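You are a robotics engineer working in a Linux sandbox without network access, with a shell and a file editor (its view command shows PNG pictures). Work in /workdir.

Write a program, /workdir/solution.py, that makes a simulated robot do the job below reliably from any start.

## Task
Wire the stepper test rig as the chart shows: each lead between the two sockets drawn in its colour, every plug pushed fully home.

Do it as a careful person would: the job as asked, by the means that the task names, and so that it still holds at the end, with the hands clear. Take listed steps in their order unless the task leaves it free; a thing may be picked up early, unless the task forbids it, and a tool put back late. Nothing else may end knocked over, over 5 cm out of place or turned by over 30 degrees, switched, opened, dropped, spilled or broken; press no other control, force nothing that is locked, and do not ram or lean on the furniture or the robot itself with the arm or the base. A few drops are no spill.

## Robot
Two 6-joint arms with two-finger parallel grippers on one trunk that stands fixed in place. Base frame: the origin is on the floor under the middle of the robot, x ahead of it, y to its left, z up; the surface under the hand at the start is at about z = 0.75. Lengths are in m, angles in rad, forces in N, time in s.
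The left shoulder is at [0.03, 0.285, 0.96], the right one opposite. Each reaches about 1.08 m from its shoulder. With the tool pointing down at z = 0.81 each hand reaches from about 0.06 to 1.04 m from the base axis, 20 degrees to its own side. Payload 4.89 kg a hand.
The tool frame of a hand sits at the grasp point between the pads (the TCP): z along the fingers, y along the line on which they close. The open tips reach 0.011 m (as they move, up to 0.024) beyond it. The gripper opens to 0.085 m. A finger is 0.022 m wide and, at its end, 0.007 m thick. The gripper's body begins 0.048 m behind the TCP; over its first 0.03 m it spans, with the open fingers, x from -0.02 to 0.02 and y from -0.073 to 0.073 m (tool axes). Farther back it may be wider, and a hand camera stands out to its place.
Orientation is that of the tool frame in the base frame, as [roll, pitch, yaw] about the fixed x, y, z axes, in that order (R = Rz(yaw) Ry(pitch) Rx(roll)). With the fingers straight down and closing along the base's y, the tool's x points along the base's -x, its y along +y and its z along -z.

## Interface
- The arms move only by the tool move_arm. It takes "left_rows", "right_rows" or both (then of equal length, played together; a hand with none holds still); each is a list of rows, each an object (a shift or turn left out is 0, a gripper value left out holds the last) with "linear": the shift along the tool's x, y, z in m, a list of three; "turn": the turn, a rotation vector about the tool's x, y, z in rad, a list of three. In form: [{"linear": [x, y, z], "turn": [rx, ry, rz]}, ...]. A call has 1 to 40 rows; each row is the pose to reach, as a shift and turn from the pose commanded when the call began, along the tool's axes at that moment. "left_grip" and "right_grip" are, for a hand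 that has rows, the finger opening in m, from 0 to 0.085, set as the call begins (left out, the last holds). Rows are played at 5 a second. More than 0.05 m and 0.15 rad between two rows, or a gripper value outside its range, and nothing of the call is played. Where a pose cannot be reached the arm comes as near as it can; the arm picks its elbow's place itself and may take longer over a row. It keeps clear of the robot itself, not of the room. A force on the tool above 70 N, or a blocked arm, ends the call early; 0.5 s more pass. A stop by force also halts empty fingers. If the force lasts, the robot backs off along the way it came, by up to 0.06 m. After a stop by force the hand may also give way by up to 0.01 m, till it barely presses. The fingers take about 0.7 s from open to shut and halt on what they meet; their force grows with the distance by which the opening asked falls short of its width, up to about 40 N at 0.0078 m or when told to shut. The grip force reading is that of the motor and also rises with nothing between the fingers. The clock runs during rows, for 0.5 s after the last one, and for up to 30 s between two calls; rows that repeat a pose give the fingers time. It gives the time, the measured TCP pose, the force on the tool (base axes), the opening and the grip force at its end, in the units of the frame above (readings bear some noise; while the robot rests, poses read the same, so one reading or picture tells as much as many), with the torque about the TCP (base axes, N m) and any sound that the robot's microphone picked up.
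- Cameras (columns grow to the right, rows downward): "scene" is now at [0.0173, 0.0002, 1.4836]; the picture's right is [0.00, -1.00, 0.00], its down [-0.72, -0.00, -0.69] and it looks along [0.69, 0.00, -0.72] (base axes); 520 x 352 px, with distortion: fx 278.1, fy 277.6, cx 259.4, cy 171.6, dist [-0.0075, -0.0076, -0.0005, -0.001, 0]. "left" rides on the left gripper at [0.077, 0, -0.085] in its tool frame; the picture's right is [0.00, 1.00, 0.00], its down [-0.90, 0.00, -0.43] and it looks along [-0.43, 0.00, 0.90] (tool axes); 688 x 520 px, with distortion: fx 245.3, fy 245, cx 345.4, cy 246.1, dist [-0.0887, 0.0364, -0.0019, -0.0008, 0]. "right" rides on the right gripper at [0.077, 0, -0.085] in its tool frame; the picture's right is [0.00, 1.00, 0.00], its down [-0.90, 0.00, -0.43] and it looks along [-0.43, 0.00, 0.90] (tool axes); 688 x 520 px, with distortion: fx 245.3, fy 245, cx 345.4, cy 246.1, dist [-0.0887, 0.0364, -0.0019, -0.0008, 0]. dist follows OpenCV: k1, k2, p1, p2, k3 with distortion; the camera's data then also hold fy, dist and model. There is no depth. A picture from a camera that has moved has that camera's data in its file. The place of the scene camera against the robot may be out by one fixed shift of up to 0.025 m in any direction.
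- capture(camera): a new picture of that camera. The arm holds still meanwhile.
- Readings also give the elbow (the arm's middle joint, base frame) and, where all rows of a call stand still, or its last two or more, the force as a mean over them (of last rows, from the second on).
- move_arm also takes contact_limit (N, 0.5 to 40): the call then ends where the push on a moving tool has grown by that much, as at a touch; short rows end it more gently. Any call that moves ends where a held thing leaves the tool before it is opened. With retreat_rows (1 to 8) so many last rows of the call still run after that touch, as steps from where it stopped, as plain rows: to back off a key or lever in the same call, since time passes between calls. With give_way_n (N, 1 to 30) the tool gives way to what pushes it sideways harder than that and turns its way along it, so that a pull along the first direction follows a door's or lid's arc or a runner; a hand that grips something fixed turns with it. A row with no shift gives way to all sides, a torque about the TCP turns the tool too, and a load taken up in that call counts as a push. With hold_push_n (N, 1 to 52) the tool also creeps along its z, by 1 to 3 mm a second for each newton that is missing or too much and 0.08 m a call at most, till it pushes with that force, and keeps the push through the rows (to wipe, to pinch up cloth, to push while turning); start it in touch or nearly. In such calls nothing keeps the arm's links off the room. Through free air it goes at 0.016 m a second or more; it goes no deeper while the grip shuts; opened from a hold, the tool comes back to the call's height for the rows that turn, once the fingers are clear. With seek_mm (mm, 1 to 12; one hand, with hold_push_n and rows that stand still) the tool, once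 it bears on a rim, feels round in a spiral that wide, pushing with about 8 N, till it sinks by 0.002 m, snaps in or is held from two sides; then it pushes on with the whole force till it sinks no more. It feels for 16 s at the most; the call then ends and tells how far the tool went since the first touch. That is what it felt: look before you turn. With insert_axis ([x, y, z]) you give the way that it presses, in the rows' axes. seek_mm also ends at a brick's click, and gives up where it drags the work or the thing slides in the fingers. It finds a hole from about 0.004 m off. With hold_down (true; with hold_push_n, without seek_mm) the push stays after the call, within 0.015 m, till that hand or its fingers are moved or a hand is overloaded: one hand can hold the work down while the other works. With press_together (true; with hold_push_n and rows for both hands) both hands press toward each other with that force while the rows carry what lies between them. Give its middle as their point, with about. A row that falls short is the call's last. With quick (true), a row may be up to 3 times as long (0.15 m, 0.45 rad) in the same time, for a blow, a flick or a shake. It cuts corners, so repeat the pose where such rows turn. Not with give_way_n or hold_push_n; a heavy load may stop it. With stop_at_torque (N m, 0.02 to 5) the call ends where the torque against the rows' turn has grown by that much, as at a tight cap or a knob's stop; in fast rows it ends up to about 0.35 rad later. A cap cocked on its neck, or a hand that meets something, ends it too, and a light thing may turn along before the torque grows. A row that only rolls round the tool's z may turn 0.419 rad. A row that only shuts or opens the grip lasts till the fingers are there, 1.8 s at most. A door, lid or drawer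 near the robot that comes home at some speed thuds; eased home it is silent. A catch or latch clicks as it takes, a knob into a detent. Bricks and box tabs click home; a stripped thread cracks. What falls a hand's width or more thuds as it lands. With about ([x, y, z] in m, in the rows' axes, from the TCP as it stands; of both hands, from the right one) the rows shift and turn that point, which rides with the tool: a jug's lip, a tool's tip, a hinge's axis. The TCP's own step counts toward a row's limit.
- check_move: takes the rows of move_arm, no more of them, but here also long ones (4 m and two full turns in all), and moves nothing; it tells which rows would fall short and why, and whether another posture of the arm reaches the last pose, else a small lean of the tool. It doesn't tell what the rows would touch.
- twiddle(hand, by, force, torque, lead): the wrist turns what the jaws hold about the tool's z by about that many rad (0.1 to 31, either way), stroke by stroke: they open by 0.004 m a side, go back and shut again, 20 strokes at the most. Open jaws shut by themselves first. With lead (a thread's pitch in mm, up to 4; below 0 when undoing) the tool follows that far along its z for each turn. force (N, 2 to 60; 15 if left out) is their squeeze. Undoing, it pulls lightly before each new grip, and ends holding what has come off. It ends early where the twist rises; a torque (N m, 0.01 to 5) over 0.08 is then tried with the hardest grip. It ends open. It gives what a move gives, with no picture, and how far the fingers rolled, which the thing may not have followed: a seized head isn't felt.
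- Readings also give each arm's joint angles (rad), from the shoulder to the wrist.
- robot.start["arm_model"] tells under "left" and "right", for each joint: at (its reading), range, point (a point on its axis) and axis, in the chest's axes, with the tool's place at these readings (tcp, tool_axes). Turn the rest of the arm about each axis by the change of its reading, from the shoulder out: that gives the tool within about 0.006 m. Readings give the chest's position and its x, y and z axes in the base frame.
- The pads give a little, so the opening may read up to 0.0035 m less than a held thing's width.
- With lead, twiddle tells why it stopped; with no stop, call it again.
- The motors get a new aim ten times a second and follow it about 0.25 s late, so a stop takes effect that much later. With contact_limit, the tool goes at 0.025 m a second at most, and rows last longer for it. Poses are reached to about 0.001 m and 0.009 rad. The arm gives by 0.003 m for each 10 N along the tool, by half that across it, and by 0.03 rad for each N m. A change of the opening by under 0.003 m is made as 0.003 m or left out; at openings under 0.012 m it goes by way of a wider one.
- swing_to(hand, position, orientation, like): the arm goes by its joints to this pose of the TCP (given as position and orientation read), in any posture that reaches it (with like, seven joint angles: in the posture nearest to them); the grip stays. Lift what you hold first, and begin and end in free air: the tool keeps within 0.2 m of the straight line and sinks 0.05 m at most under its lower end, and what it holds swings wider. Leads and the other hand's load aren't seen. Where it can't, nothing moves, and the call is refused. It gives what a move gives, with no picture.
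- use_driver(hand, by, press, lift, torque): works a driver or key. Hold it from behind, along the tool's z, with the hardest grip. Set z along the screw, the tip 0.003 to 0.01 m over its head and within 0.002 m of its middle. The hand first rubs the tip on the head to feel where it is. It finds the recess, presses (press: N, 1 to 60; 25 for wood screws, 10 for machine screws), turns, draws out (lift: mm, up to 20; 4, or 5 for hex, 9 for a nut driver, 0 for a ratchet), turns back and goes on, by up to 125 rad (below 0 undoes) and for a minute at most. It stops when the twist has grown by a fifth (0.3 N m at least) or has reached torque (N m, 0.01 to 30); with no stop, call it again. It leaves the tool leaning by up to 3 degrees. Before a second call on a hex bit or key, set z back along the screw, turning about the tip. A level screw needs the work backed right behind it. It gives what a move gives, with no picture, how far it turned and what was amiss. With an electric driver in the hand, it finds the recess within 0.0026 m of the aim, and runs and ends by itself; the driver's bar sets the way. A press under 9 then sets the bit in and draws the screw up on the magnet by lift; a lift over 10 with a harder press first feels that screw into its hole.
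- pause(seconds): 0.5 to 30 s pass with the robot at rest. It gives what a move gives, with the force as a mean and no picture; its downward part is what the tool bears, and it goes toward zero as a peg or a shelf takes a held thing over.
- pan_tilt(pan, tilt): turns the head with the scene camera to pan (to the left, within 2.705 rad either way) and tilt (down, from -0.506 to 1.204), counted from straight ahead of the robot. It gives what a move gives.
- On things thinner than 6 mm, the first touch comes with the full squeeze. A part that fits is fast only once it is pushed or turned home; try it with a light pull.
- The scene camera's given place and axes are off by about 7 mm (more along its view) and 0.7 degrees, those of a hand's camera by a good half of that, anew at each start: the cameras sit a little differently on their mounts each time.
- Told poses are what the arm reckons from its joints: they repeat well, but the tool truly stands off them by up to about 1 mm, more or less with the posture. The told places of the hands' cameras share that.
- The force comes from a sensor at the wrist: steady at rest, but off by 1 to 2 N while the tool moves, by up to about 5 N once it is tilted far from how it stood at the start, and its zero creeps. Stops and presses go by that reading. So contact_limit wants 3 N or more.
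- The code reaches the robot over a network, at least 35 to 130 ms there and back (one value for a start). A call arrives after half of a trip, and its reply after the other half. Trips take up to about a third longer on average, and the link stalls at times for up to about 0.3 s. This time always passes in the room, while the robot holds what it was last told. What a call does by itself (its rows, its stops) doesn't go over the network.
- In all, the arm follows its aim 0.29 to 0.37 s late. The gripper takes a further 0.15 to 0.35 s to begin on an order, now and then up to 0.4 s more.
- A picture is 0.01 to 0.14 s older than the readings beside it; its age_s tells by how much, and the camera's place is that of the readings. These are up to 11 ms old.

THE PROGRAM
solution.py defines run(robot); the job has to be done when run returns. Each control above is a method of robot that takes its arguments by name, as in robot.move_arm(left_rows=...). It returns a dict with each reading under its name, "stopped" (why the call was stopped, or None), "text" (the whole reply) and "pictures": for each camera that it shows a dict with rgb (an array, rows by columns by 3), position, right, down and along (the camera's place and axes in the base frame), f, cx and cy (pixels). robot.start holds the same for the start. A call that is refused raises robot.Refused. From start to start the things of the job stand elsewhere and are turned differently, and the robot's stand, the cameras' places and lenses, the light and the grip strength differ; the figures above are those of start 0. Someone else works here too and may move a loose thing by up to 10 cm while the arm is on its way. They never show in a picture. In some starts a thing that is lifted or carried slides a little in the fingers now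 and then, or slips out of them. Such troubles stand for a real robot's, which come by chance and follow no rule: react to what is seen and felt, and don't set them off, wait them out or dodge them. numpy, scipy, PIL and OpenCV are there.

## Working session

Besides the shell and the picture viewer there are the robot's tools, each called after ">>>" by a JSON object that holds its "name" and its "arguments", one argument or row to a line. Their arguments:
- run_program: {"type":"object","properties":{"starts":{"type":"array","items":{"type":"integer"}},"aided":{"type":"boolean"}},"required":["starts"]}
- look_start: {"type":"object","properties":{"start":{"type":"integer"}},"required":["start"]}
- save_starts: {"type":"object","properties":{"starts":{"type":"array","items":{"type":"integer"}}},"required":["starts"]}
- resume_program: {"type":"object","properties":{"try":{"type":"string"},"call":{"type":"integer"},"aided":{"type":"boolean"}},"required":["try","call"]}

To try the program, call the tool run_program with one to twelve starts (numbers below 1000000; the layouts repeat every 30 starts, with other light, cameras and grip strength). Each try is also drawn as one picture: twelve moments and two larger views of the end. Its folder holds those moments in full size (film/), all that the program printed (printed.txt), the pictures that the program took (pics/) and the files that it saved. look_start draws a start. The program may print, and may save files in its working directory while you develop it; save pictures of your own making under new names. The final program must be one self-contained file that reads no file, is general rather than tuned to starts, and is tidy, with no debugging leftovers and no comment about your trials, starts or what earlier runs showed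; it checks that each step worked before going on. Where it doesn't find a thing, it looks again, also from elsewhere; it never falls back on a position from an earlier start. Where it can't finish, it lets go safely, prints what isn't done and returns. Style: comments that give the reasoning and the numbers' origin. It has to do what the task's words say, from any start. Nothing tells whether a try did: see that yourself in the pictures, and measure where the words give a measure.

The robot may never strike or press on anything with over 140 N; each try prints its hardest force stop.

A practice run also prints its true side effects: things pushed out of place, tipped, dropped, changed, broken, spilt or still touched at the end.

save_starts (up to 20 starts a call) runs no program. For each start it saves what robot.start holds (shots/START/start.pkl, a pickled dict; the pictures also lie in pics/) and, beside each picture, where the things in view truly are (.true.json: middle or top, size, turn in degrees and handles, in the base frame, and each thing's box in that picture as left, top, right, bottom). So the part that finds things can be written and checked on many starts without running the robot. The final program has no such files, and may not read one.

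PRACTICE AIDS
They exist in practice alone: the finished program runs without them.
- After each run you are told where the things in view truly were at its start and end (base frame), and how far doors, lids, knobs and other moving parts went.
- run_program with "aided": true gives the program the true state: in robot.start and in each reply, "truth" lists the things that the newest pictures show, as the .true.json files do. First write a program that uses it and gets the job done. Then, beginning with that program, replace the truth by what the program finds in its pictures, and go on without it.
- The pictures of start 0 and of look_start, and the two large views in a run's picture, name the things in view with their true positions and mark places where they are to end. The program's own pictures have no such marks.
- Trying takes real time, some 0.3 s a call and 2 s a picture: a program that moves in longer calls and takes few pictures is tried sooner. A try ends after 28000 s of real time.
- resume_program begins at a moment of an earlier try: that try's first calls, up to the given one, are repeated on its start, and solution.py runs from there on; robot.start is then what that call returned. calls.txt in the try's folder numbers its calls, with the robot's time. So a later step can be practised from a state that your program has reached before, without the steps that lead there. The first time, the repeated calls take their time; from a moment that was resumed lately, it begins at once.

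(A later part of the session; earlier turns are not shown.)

>>> {"name": "run_program", "arguments": {
  "starts": [120,121,127,129,130,132,134,135,136,138,142,149]
}}

```text
start 120: the program ran to its end; ended at 863 s after 528 calls; force stops 0; side effects: none; picture: runs/024_start120/film.png
truly, at the start (base frame, m): test lead middle [0.567, 0.053, 0.759]; banana plug middle [0.69, 0.072, 0.762], turned -91.0 degrees; banana plug middle [0.689, 0.03, 0.762], turned -91.0 degrees; test lead middle [0.565, -0.115, 0.759]; banana plug middle [0.687, -0.096, 0.762], turned -91.0 degrees; banana plug middle [0.686, -0.138, 0.762], turned -91.0 degrees; test lead middle [0.562, -0.283, 0.759]; banana plug middle [0.684, -0.264, 0.762], turned -91.0 degrees; banana plug middle [0.683, -0.306, 0.762], turned -91.0 degrees; test lead middle [0.56, -0.367, 0.759]; banana plug middle [0.683, -0.348, 0.762], turned -91.0 degrees; banana plug middle [0.682, -0.39, 0.762], turned -91.0 degrees; test lead middle [0.569, 0.137, 0.759]; banana plug middle [0.691, 0.156, 0.762], turned -91.0 degrees; banana plug middle [0.691, 0.114, 0.762], turned -91.0 degrees; test lead middle [0.566, -0.031, 0.759]
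truly, at the end (base frame, m): test lead middle [0.689, 0.051, 0.785]; banana plug middle [0.787, 0.178, 0.8], turned -89.0 degrees; banana plug middle [0.789, -0.078, 0.8], turned -90.0 degrees; test lead middle [0.669, 0.1, 0.778]; banana plug middle [0.787, 0.14, 0.8], turned -90.0 degrees; banana plug middle [0.788, 0.063, 0.8], turned -90.0 degrees; test lead middle [0.669, -0.004, 0.78]; banana plug middle [0.788, 0.025, 0.8], turned -90.0 degrees; banana plug middle [0.789, -0.042, 0.8], turned -90.0 degrees; test lead middle [0.677, -0.198, 0.78]; banana plug middle [0.789, -0.114, 0.8], turned -90.0 degrees; banana plug middle [0.79, -0.282, 0.8], turned -90.0 degrees; test lead middle [0.681, -0.251, 0.784]; banana plug middle [0.789, -0.15, 0.8], turned -89.0 degrees; banana plug middle [0.791, -0.354, 0.8], turned -90.0 degrees; test lead middle [0.674, -0.253, 0.779]
All seven leads are home.

start 121: the program ran to its end; ended at 950 s after 579 calls; force stops 0; side effects: none; picture: runs/024_start121/film.png
truly, at the start (base frame, m): test lead middle [0.427, 0.048, 0.759]; banana plug middle [0.549, 0.069, 0.762], turned -90.0 degrees; banana plug middle [0.549, 0.027, 0.762], turned -90.0 degrees; test lead middle [0.427, -0.12, 0.759]; banana plug middle [0.55, -0.099, 0.762], turned -90.0 degrees; banana plug middle [0.55, -0.141, 0.762], turned -90.0 degrees; test lead middle [0.428, -0.288, 0.759]; banana plug middle [0.55, -0.267, 0.762], turned -90.0 degrees; banana plug middle [0.55, -0.309, 0.762], turned -90.0 degrees; test lead middle [0.427, -0.372, 0.759]; banana plug middle [0.55, -0.351, 0.762], turned -90.0 degrees; banana plug middle [0.55, -0.393, 0.762], turned -90.0 degrees; test lead middle [0.427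, 0.132, 0.759]; banana plug middle [0.549, 0.153, 0.762], turned -90.0 degrees; banana plug middle [0.549, 0.111, 0.762], turned -90.0 degrees; test lead middle [0.427, -0.036, 0.759]
truly, at the end (base frame, m): test lead middle [0.515, 0.024, 0.785]; banana plug middle [0.614, 0.152, 0.8], turned -90.0 degrees; banana plug middle [0.614, -0.104, 0.8], turned -90.0 degrees; test lead middle [0.495, 0.075, 0.778]; banana plug middle [0.614, 0.114, 0.8], turned -90.0 degrees; banana plug middle [0.614, 0.037, 0.8], turned -90.0 degrees; test lead middle [0.495, -0.029, 0.78]; banana plug middle [0.614, -0.001, 0.8], turned -90.0 degrees; banana plug middle [0.614, -0.068, 0.8], turned -90.0 degrees; test lead middle [0.5, -0.227, 0.78]; banana plug middle [0.614, -0.14, 0.8], turned -90.0 degrees; banana plug middle [0.613, -0.308, 0.8], turned -90.0 degrees; test lead middle [0.504, -0.278, 0.784]; banana plug middle [0.613, -0.176, 0.8], turned -90.0 degrees; banana plug middle [0.613, -0.38, 0.8], turned -90.0 degrees; test lead middle [0.498, -0.274, 0.779]
All seven leads are home.

start 127: the program ran to its end; ended at 1063 s after 626 calls; force stops 0; side effects: none; picture: runs/024_start127/film.png
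truly, at the start (base frame, m): test lead middle [0.427, -0.002, 0.759]; banana plug middle [0.549, 0.019, 0.762], turned -90.0 degrees; banana plug middle [0.549, -0.023, 0.762], turned -90.0 degrees; test lead middle [0.427, -0.17, 0.759]; banana plug middle [0.55, -0.149, 0.762], turned -90.0 degrees; banana plug middle [0.55, -0.191, 0.762], turned -90.0 degrees; test lead middle [0.427, -0.338, 0.759]; banana plug middle [0.55, -0.317, 0.762], turned -90.0 degrees; banana plug middle [0.55, -0.359, 0.762], turned -90.0 degrees; test lead middle [0.427, -0.422, 0.759]; banana plug middle [0.549, -0.401, 0.762], turned -90.0 degrees; banana plug middle [0.55, -0.443, 0.762], turned -90.0 degrees; test lead middle [0.427, 0.082, 0.759]; banana plug middle [0.549, 0.103, 0.762], turned -90.0 degrees; banana plug middle [0.549, 0.061, 0.762], turned -90.0 degrees; test lead middle [0.427, -0.086, 0.759]
truly, at the end (base frame, m): test lead middle [0.52, -0.001, 0.785]; banana plug middle [0.622, 0.125, 0.8], turned -91.0 degrees; banana plug middle [0.615, -0.131, 0.8], turned -92.0 degrees; test lead middle [0.501, 0.056, 0.778]; banana plug middle [0.621, 0.087, 0.8], turned -92.0 degrees; banana plug middle [0.619, 0.01, 0.8], turned -92.0 degrees; test lead middle [0.498, -0.054, 0.78]; banana plug middle [0.618, -0.028, 0.8], turned -92.0 degrees; banana plug middle [0.616, -0.095, 0.8], turned -92.0 degrees; test lead middle [0.498, -0.251, 0.782]; banana plug middle [0.614, -0.167, 0.8], turned -91.0 degrees; banana plug middle [0.61, -0.334, 0.8], turned -92.0 degrees; test lead middle [0.501, -0.302, 0.785]; banana plug middle [0.613, -0.203, 0.8], turned -91.0 degrees; banana plug middle [0.608, -0.406, 0.8], turned -91.0 degrees; test lead middle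 [0.495, -0.299, 0.779]
yellow lead: the plug did not go into MOTOR 2
All seven leads are home.

start 129: the program ran to its end; ended at 1203 s after 678 calls; force stops 0; side effects: none; picture: runs/024_start129/film.png
truly, at the start (base frame, m): test lead middle [0.427, -0.052, 0.759]; banana plug middle [0.55, -0.031, 0.762], turned -90.0 degrees; banana plug middle [0.55, -0.073, 0.762], turned -90.0 degrees; test lead middle [0.428, -0.22, 0.759]; banana plug middle [0.55, -0.199, 0.762], turned -90.0 degrees; banana plug middle [0.55, -0.241, 0.762], turned -90.0 degrees; test lead middle [0.428, -0.388, 0.759]; banana plug middle [0.55, -0.367, 0.762], turned -90.0 degrees; banana plug middle [0.55, -0.409, 0.762], turned -90.0 degrees; test lead middle [0.427, -0.472, 0.759]; banana plug middle [0.55, -0.451, 0.762], turned -90.0 degrees; banana plug middle [0.55, -0.493, 0.762], turned -90.0 degrees; test lead middle [0.427, 0.032, 0.759]; banana plug middle [0.549, 0.053, 0.762], turned -90.0 degrees; banana plug middle [0.549, 0.011, 0.762], turned -90.0 degrees; test lead middle [0.428, -0.136, 0.759]
truly, at the end (base frame, m): test lead middle [0.512, -0.079, 0.785]; banana plug middle [0.608, 0.049, 0.8], turned -89.0 degrees; banana plug middle [0.612, -0.207, 0.8], turned -89.0 degrees; test lead middle [0.491, -0.027, 0.778]; banana plug middle [0.609, 0.011, 0.8], turned -89.0 degrees; banana plug middle [0.61, -0.066, 0.8], turned -89.0 degrees; test lead middle [0.492, -0.137, 0.78]; banana plug middle [0.61, -0.104, 0.8], turned -89.0 degrees; banana plug middle [0.611, -0.171, 0.8], turned -89.0 degrees; test lead middle [0.516, -0.34, 0.785]; banana plug middle [0.614, -0.411, 0.8], turned -90.0 degrees; banana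 plug middle [0.612, -0.243, 0.8], turned -89.0 degrees; test lead middle [0.505, -0.379, 0.783]; banana plug middle [0.613, -0.279, 0.8], turned -89.0 degrees; banana plug middle [0.615, -0.483, 0.8], turned -90.0 degrees; test lead middle [0.499, -0.377, 0.778]
blue lead: the plug has shifted in the fingers
blue lead: the plug did not go into MOTOR 1
green lead: the plug has shifted in the fingers
All seven leads are home.

start 130: the program ran to its end; ended at 889 s after 529 calls; force stops 0; side effects: none; picture: runs/024_start130/film.png
truly, at the start (base frame, m): test lead middle [0.522, -0.098, 0.759]; banana plug middle [0.645, -0.08, 0.762], turned -91.0 degrees; banana plug middle [0.644, -0.122, 0.762], turned -91.0 degrees; test lead middle [0.519, -0.266, 0.759]; banana plug middle [0.641, -0.248, 0.762], turned -91.0 degrees; banana plug middle [0.64, -0.29, 0.762], turned -91.0 degrees; test lead middle [0.515, -0.434, 0.759]; banana plug middle [0.638, -0.416, 0.762], turned -91.0 degrees; banana plug middle [0.637, -0.458, 0.762], turned -91.0 degrees; test lead middle [0.513, -0.518, 0.759]; banana plug middle [0.636, -0.499, 0.762], turned -91.0 degrees; banana plug middle [0.635, -0.542, 0.762], turned -91.0 degrees; test lead middle [0.524, -0.014, 0.759]; banana plug middle [0.646, 0.004, 0.762], turned -91.0 degrees; banana plug middle [0.646, -0.038, 0.762], turned -91.0 degrees; test lead middle [0.52, -0.182, 0.759]
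truly, at the end (base frame, m): test lead middle [0.64, -0.107, 0.785]; banana plug middle [0.746, 0.014, 0.8], turned -93.0 degrees; banana plug middle [0.731, -0.241, 0.8], turned -94.0 degrees; test lead middle [0.623, -0.056, 0.778]; banana plug middle [0.744, -0.023, 0.8], turned -93.0 degrees; banana plug middle [0.739, -0.1, 0.8], turned -94.0 degrees; test lead middle [0.616, -0.16, 0.78]; banana plug middle [0.737, -0.138, 0.8], turned -93.0 degrees; banana plug middle [0.733, -0.205, 0.8], turned -94.0 degrees; test lead middle [0.61, -0.355, 0.78]; banana plug middle [0.729, -0.277, 0.8], turned -93.0 degrees; banana plug middle [0.718, -0.445, 0.8], turned -93.0 degrees; test lead middle [0.611, -0.408, 0.784]; banana plug middle [0.726, -0.313, 0.8], turned -93.0 degrees; banana plug middle [0.714, -0.516, 0.8], turned -94.0 degrees; test lead middle [0.605, -0.404, 0.779]
All seven leads are home.

start 132: the program ran to its end; ended at 884 s after 541 calls; force stops 0; side effects: none; picture: runs/024_start132/film.png
truly, at the start (base frame, m): test lead middle [0.427, -0.052, 0.759]; banana plug middle [0.55, -0.031, 0.762], turned -90.0 degrees; banana plug middle [0.55, -0.073, 0.762], turned -90.0 degrees; test lead middle [0.428, -0.22, 0.759]; banana plug middle [0.55, -0.199, 0.762], turned -90.0 degrees; banana plug middle [0.55, -0.241, 0.762], turned -90.0 degrees; test lead middle [0.428, -0.388, 0.759]; banana plug middle [0.55, -0.367, 0.762], turned -90.0 degrees; banana plug middle [0.55, -0.409, 0.762], turned -90.0 degrees; test lead middle [0.427, -0.472, 0.759]; banana plug middle [0.55, -0.451, 0.762], turned -90.0 degrees; banana plug middle [0.55, -0.493, 0.762], turned -90.0 degrees; test lead middle [0.427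, 0.032, 0.759]; banana plug middle [0.549, 0.053, 0.762], turned -90.0 degrees; banana plug middle [0.549, 0.011, 0.762], turned -90.0 degrees; test lead middle [0.428, -0.136, 0.759]
truly, at the end (base frame, m): test lead middle [0.534, -0.071, 0.785]; banana plug middle [0.63, 0.058, 0.8], turned -89.0 degrees; banana plug middle [0.636, -0.198, 0.8], turned -89.0 degrees; test lead middle [0.513, -0.023, 0.778]; banana plug middle [0.631, 0.02, 0.8], turned -89.0 degrees; banana plug middle [0.633, -0.057, 0.8], turned -89.0 degrees; test lead middle [0.515, -0.126, 0.78]; banana plug middle [0.633, -0.095, 0.8], turned -89.0 degrees; banana plug middle [0.635, -0.162, 0.8], turned -89.0 degrees; test lead middle [0.525, -0.32, 0.78]; banana plug middle [0.636, -0.234, 0.8], turned -89.0 degrees; banana plug middle [0.64, -0.402, 0.8], turned -89.0 degrees; test lead middle [0.53, -0.373, 0.784]; banana plug middle [0.637, -0.27, 0.8], turned -89.0 degrees; banana plug middle [0.642, -0.474, 0.8], turned -89.0 degrees; test lead middle [0.524, -0.371, 0.779]
All seven leads are home.

start 134: the program ran to its end; ended at 994 s after 602 calls; force stops 0; side effects: none; picture: runs/024_start134/film.png
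truly, at the start (base frame, m): test lead middle [0.427, -0.052, 0.759]; banana plug middle [0.55, -0.031, 0.762], turned -90.0 degrees; banana plug middle [0.55, -0.073, 0.762], turned -90.0 degrees; test lead middle [0.428, -0.22, 0.759]; banana plug middle [0.55, -0.199, 0.762], turned -90.0 degrees; banana plug middle [0.55, -0.241, 0.762], turned -90.0 degrees; test lead middle [0.428, -0.388, 0.759]; banana plug middle [0.55, -0.367, 0.762], turned -90.0 degrees; banana plug middle [0.55, -0.409, 0.762], turned -90.0 degrees; test lead middle [0.427, -0.472, 0.759]; banana plug middle [0.55, -0.451, 0.762], turned -90.0 degrees; banana plug middle [0.55, -0.493, 0.762], turned -90.0 degrees; test lead middle [0.427, 0.032, 0.759]; banana plug middle [0.549, 0.053, 0.762], turned -90.0 degrees; banana plug middle [0.549, 0.011, 0.762], turned -90.0 degrees; test lead middle [0.428, -0.136, 0.759]
truly, at the end (base frame, m): test lead middle [0.52, -0.099, 0.785]; banana plug middle [0.625, 0.024, 0.8], turned -92.0 degrees; banana plug middle [0.613, -0.231, 0.8], turned -93.0 degrees; test lead middle [0.502, -0.048, 0.778]; banana plug middle [0.623, -0.014, 0.8], turned -93.0 degrees; banana plug middle [0.619, -0.09, 0.8], turned -93.0 degrees; test lead middle [0.497, -0.154, 0.78]; banana plug middle [0.618, -0.128, 0.8], turned -93.0 degrees; banana plug middle [0.615, -0.195, 0.8], turned -93.0 degrees; test lead middle [0.495, -0.347, 0.78]; banana plug middle [0.612, -0.267, 0.8], turned -92.0 degrees; banana plug middle [0.604, -0.435, 0.8], turned -93.0 degrees; test lead middle [0.496, -0.401, 0.784]; banana plug middle [0.61, -0.303, 0.8], turned -92.0 degrees; banana plug middle [0.601, -0.507, 0.8], turned -92.0 degrees; test lead middle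 [0.49, -0.401, 0.779]
All seven leads are home.

start 135: the program ran to its end; ended at 922 s after 553 calls; force stops 0; side effects: none; picture: runs/024_start135/film.png
truly, at the start (base frame, m): test lead middle [0.477, 0.048, 0.759]; banana plug middle [0.599, 0.069, 0.762], turned -90.0 degrees; banana plug middle [0.599, 0.027, 0.762], turned -90.0 degrees; test lead middle [0.477, -0.12, 0.759]; banana plug middle [0.6, -0.099, 0.762], turned -90.0 degrees; banana plug middle [0.6, -0.141, 0.762], turned -90.0 degrees; test lead middle [0.478, -0.288, 0.759]; banana plug middle [0.6, -0.267, 0.762], turned -90.0 degrees; banana plug middle [0.6, -0.309, 0.762], turned -90.0 degrees; test lead middle [0.477, -0.372, 0.759]; banana plug middle [0.6, -0.351, 0.762], turned -90.0 degrees; banana plug middle [0.6, -0.393, 0.762], turned -90.0 degrees; test lead middle [0.477, 0.132, 0.759]; banana plug middle [0.599, 0.153, 0.762], turned -90.0 degrees; banana plug middle [0.599, 0.111, 0.762], turned -90.0 degrees; test lead middle [0.477, -0.036, 0.759]
truly, at the end (base frame, m): test lead middle [0.593, 0.042, 0.785]; banana plug middle [0.687, 0.171, 0.8], turned -88.0 degrees; banana plug middle [0.695, -0.084, 0.8], turned -88.0 degrees; test lead middle [0.571, 0.091, 0.778]; banana plug middle [0.688, 0.134, 0.8], turned -88.0 degrees; banana plug middle [0.691, 0.057, 0.8], turned -88.0 degrees; test lead middle [0.574, -0.014, 0.78]; banana plug middle [0.692, 0.019, 0.8], turned -88.0 degrees; banana plug middle [0.694, -0.048, 0.8], turned -88.0 degrees; test lead middle [0.586, -0.207, 0.78]; banana plug middle [0.696, -0.12, 0.8], turned -88.0 degrees; banana plug middle [0.702, -0.288, 0.8], turned -88.0 degrees; test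 lead middle [0.592, -0.261, 0.784]; banana plug middle [0.698, -0.156, 0.8], turned -88.0 degrees; banana plug middle [0.704, -0.36, 0.8], turned -88.0 degrees; test lead middle [0.585, -0.258, 0.779]
All seven leads are home.

start 136: the program ran to its end; ended at 966 s after 604 calls; force stops 0; side effects: none; picture: runs/024_start136/film.png
truly, at the start (base frame, m): test lead middle [0.511, 0.05, 0.759]; banana plug middle [0.633, 0.072, 0.762], turned -90.0 degrees; banana plug middle [0.633, 0.03, 0.762], turned -90.0 degrees; test lead middle [0.512, -0.118, 0.759]; banana plug middle [0.634, -0.096, 0.762], turned -90.0 degrees; banana plug middle [0.634, -0.138, 0.762], turned -90.0 degrees; test lead middle [0.514, -0.286, 0.759]; banana plug middle [0.635, -0.264, 0.762], turned -90.0 degrees; banana plug middle [0.636, -0.306, 0.762], turned -90.0 degrees; test lead middle [0.514, -0.37, 0.759]; banana plug middle [0.636, -0.348, 0.762], turned -90.0 degrees; banana plug middle [0.636, -0.39, 0.762], turned -90.0 degrees; test lead middle [0.51, 0.134, 0.759]; banana plug middle [0.632, 0.156, 0.762], turned -90.0 degrees; banana plug middle [0.632, 0.114, 0.762], turned -90.0 degrees; test lead middle [0.512, -0.034, 0.759]
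truly, at the end (base frame, m): test lead middle [0.622, 0.01, 0.785]; banana plug middle [0.725, 0.135, 0.8], turned -92.0 degrees; banana plug middle [0.717, -0.121, 0.8], turned -92.0 degrees; test lead middle [0.604, 0.06, 0.778]; banana plug middle [0.724, 0.097, 0.8], turned -92.0 degrees; banana plug middle [0.721, 0.02, 0.8], turned -92.0 degrees; test lead middle [0.6, -0.044, 0.78]; banana plug middle [0.72, -0.018, 0.8], turned -92.0 degrees; banana plug middle [0.718, -0.085, 0.8], turned -92.0 degrees; test lead middle [0.6, -0.239, 0.78]; banana plug middle [0.716, -0.157, 0.8], turned -92.0 degrees; banana plug middle [0.71, -0.325, 0.8], turned -92.0 degrees; test lead middle [0.602, -0.29, 0.784]; banana plug middle [0.715, -0.193, 0.8], turned -92.0 degrees; banana plug middle [0.708, -0.397, 0.8], turned -92.0 degrees; test lead middle [0.596, -0.289, 0.778]
All seven leads are home.

start 138: the program ran to its end; ended at 994 s after 571 calls; force stops 0; side effects: none; picture: runs/024_start138/film.png
truly, at the start (base frame, m): test lead middle [0.469, 0.004, 0.759]; banana plug middle [0.592, 0.024, 0.762], turned -90.0 degrees; banana plug middle [0.591, -0.018, 0.762], turned -90.0 degrees; test lead middle [0.468, -0.164, 0.759]; banana plug middle [0.59, -0.144, 0.762], turned -91.0 degrees; banana plug middle [0.59, -0.186, 0.762], turned -90.0 degrees; test lead middle [0.467, -0.332, 0.759]; banana plug middle [0.589, -0.312, 0.762], turned -91.0 degrees; banana plug middle [0.589, -0.354, 0.762], turned -90.0 degrees; test lead middle [0.466, -0.416, 0.759]; banana plug middle [0.588, -0.396, 0.762], turned -91.0 degrees; banana plug middle [0.588, -0.438, 0.762], turned -90.0 degrees; test lead middle [0.47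, 0.088, 0.759]; banana plug middle [0.593, 0.108, 0.762], turned -90.0 degrees; banana plug middle [0.592, 0.066, 0.762], turned -90.0 degrees; test lead middle [0.469, -0.08, 0.759]
truly, at the end (base frame, m): test lead middle [0.562, -0.022, 0.785]; banana plug middle [0.665, 0.103, 0.8], turned -92.0 degrees; banana plug middle [0.657, -0.153, 0.8], turned -92.0 degrees; test lead middle [0.543, 0.029, 0.778]; banana plug middle [0.663, 0.065, 0.8], turned -92.0 degrees; banana plug middle [0.661, -0.012, 0.8], turned -92.0 degrees; test lead middle [0.54, -0.077, 0.78]; banana plug middle [0.66, -0.05, 0.8], turned -92.0 degrees; banana plug middle [0.658, -0.117, 0.8], turned -92.0 degrees; test lead middle [0.54, -0.274, 0.78]; banana plug middle [0.656, -0.189, 0.8], turned -92.0 degrees; banana plug middle [0.651, -0.357, 0.8], turned -92.0 degrees; test lead middle [0.543, -0.324, 0.784]; banana plug middle [0.655, -0.225, 0.8], turned -92.0 degrees; banana plug middle [0.649, -0.429, 0.8], turned -92.0 degrees; test lead middle [0.536, -0.321, 0.779]
All seven leads are home.

start 142: the program ran to its end; ended at 967 s after 588 calls; force stops 0; side effects: none; picture: runs/024_start142/film.png
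truly, at the start (base frame, m): test lead middle [0.377, -0.102, 0.759]; banana plug middle [0.5, -0.081, 0.762], turned -90.0 degrees; banana plug middle [0.5, -0.123, 0.762], turned -90.0 degrees; test lead middle [0.378, -0.27, 0.759]; banana plug middle [0.5, -0.249, 0.762], turned -90.0 degrees; banana plug middle [0.5, -0.291, 0.762], turned -90.0 degrees; test lead middle [0.378, -0.438, 0.759]; banana plug middle [0.5, -0.417, 0.762], turned -90.0 degrees; banana plug middle [0.5, -0.459, 0.762], turned -90.0 degrees; test lead middle [0.377, -0.522, 0.759]; banana plug middle [0.5, -0.501, 0.762], turned -90.0 degrees; banana plug middle [0.5, -0.543, 0.762], turned -90.0 degrees; test lead middle [0.377, -0.018, 0.759]; banana plug middle [0.499, 0.003, 0.762], turned -90.0 degrees; banana plug middle [0.5, -0.039, 0.762], turned -90.0 degrees; test lead middle [0.378, -0.186, 0.759]
truly, at the end (base frame, m): test lead middle [0.496, -0.138, 0.785]; banana plug middle [0.593, -0.011, 0.8], turned -89.0 degrees; banana plug middle [0.595, -0.267, 0.8], turned -90.0 degrees; test lead middle [0.475, -0.089, 0.778]; banana plug middle [0.593, -0.049, 0.8], turned -90.0 degrees; banana plug middle [0.594, -0.126, 0.8], turned -90.0 degrees; test lead middle [0.475, -0.192, 0.78]; banana plug middle [0.594, -0.164, 0.8], turned -90.0 degrees; banana plug middle [0.595, -0.231, 0.8], turned -90.0 degrees; test lead middle [0.483, -0.387, 0.78]; banana plug middle [0.595, -0.303, 0.8], turned -89.0 degrees; banana plug middle [0.597, -0.471, 0.8], turned -90.0 degrees; test lead middle [0.487, -0.442, 0.784]; banana plug middle [0.596, -0.339, 0.8], turned -90.0 degrees; banana plug middle [0.597, -0.543, 0.8], turned -90.0 degrees; test lead middle [0.481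, -0.437, 0.779]
All seven leads are home.

start 149: the program ran to its end; ended at 1001 s after 576 calls; force stops 0; side effects: none; picture: runs/024_start149/film.png
truly, at the start (base frame, m): test lead middle [0.427, -0.002, 0.759]; banana plug middle [0.549, 0.019, 0.762], turned -90.0 degrees; banana plug middle [0.55, -0.023, 0.762], turned -90.0 degrees; test lead middle [0.427, -0.17, 0.759]; banana plug middle [0.55, -0.149, 0.762], turned -90.0 degrees; banana plug middle [0.55, -0.191, 0.762], turned -90.0 degrees; test lead middle [0.428, -0.338, 0.759]; banana plug middle [0.55, -0.317, 0.762], turned -90.0 degrees; banana plug middle [0.55, -0.359, 0.762], turned -90.0 degrees; test lead middle [0.427, -0.422, 0.759]; banana plug middle [0.55, -0.401, 0.762], turned -90.0 degrees; banana plug middle [0.55, -0.443, 0.762], turned -90.0 degrees; test lead middle [0.427, 0.082, 0.759]; banana plug middle [0.549, 0.103, 0.762], turned -90.0 degrees; banana plug middle [0.549, 0.061, 0.762], turned -90.0 degrees; test lead middle [0.428, -0.086, 0.759]
truly, at the end (base frame, m): test lead middle [0.536, -0.035, 0.785]; banana plug middle [0.643, 0.086, 0.8], turned -94.0 degrees; banana plug middle [0.626, -0.169, 0.8], turned -94.0 degrees; test lead middle [0.519, 0.016, 0.778]; banana plug middle [0.64, 0.048, 0.8], turned -94.0 degrees; banana plug middle [0.635, -0.028, 0.8], turned -94.0 degrees; test lead middle [0.512, -0.089, 0.78]; banana plug middle [0.633, -0.066, 0.8], turned -94.0 degrees; banana plug middle [0.629, -0.133, 0.8], turned -94.0 degrees; test lead middle [0.505, -0.283, 0.78]; banana plug middle [0.624, -0.205, 0.8], turned -94.0 degrees; banana plug middle [0.613, -0.373, 0.8], turned -94.0 degrees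; test lead middle [0.506, -0.336, 0.784]; banana plug middle [0.622, -0.241, 0.8], turned -94.0 degrees; banana plug middle [0.608, -0.444, 0.8], turned -94.0 degrees; test lead middle [0.5, -0.332, 0.779]
All seven leads are home.
```

View /workdir/runs/024_start129/film.png

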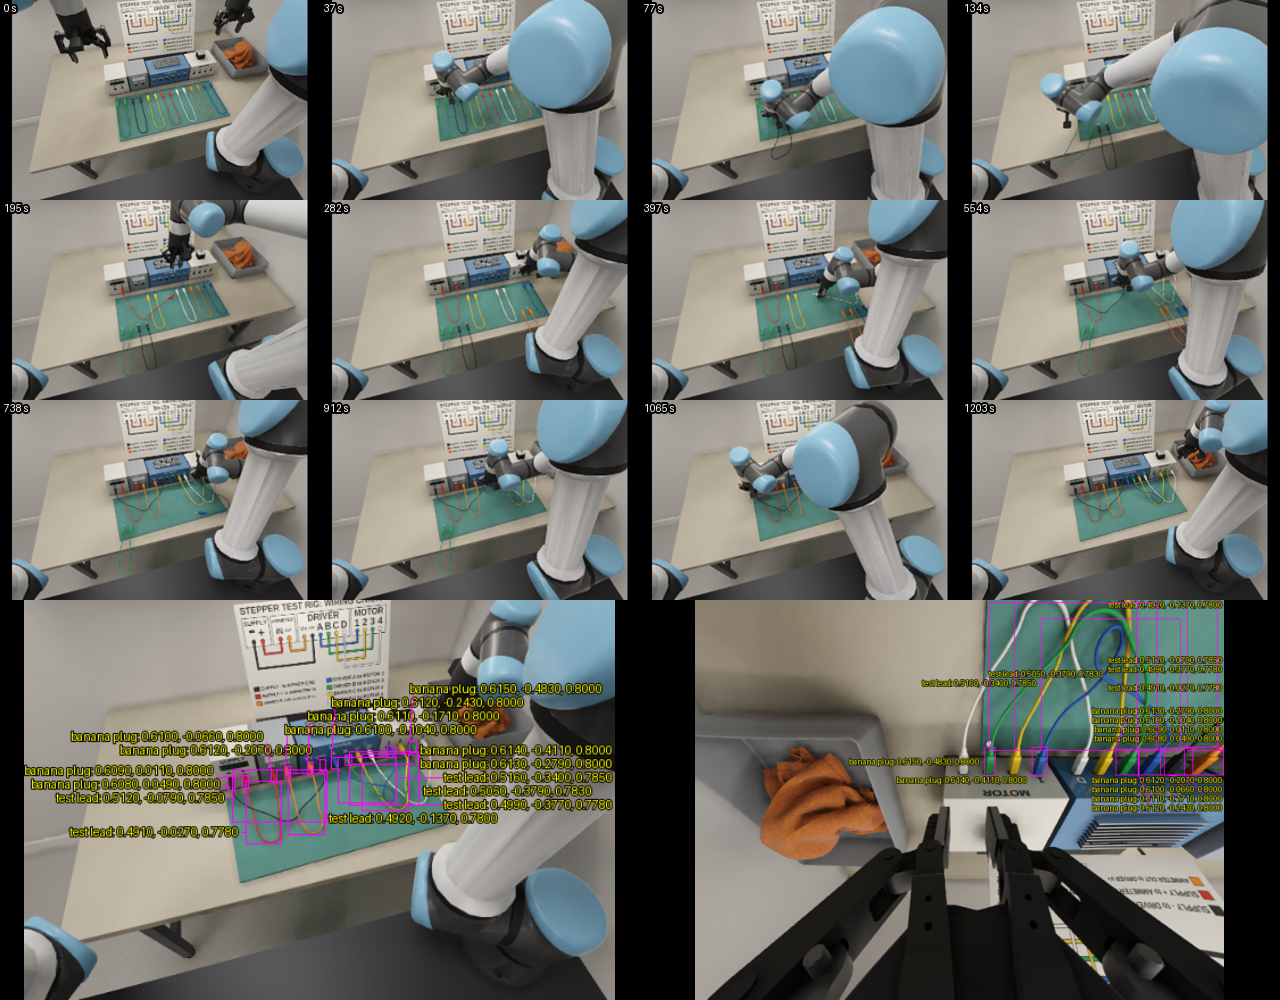

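```bash
cd /workdir; ls runs/024_start129 runs/024_start129/film; ls runs/024_start129/pics | head -20; ls runs/024_start129/pics | tail -8; cat runs/024_start129/printed.txt; head -5 runs/024_start129/calls.txt; tail -5 runs/024_start129/calls.txt
```

```text
runs/024_start129:
calls.txt
film
film.png
pics
printed.txt
solution.py

runs/024_start129/film:
00_0s.png
01_37s.png
02_77s.png
03_134s.png
04_195s.png
05_282s.png
06_397s.png
07_554s.png
08_738s.png
09_912s.png
10_1065s.png
11_1203s.png
000_left.json
000_left.png
000_right.json
000_right.png
000_scene.json
000_scene.png
004_right.json
004_right.png
006_right.json
006_right.png
008_right.json
008_right.png
011_right.json
011_right.png
013_right.json
013_right.png
015_right.json
015_right.png
018_right.json
018_right.png
611_right.json
611_right.png
625_right.json
625_right.png
627_right.json
627_right.png
639_right.json
639_right.png
blue lead: the plug has shifted in the fingers
blue lead: the plug did not go into MOTOR 1
green lead: the plug has shifted in the fingers
All seven leads are home.
1 3.4 s move_arm
2 5.7 s move_arm
3 5.8 s capture
4 8.4 s move_arm
5 8.5 s capture
674 1197.6 s move_arm
675 1199.0 s move_arm
676 1200.3 s move_arm
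677 1201.3 s move_arm
678 1202.6 s move_arm
```

```bash
cd /workdir; cat > dev/endcheck.py <<'E'
import sys,glob,cv2,numpy as np
runs=sys.argv[2:]
rows=[]
for r in runs:
    ps=sorted(glob.glob(r+'/pics/*_right.png'))
    chart=cv2.rotate(cv2.imread(ps[1]),cv2.ROTATE_180)
    last=cv2.rotate(cv2.imread(ps[-1]),cv2.ROTATE_180)
    c=chart[170:450,150:540]; l=last[150:430,90:600]
    t=np.hstack([c,l]); cv2.putText(t,r[-3:],(4,20),0,0.7,(0,0,255),2)
    rows.append(t)
while len(rows)%2: rows.append(np.zeros_like(rows[0]))
im=np.vstack([np.hstack(rows[i:i+2]) for i in range(0,len(rows),2)])
cv2.imwrite(sys.argv[1],im)
E
R=$(ls -d runs/024_*); python3 dev/endcheck.py /tmp/e1.png $(echo $R | cut -d' ' -f1-6); python3 dev/endcheck.py /tmp/e2.png $(echo $R | cut -d' ' -f7-12)
```

```text
(no output)
```

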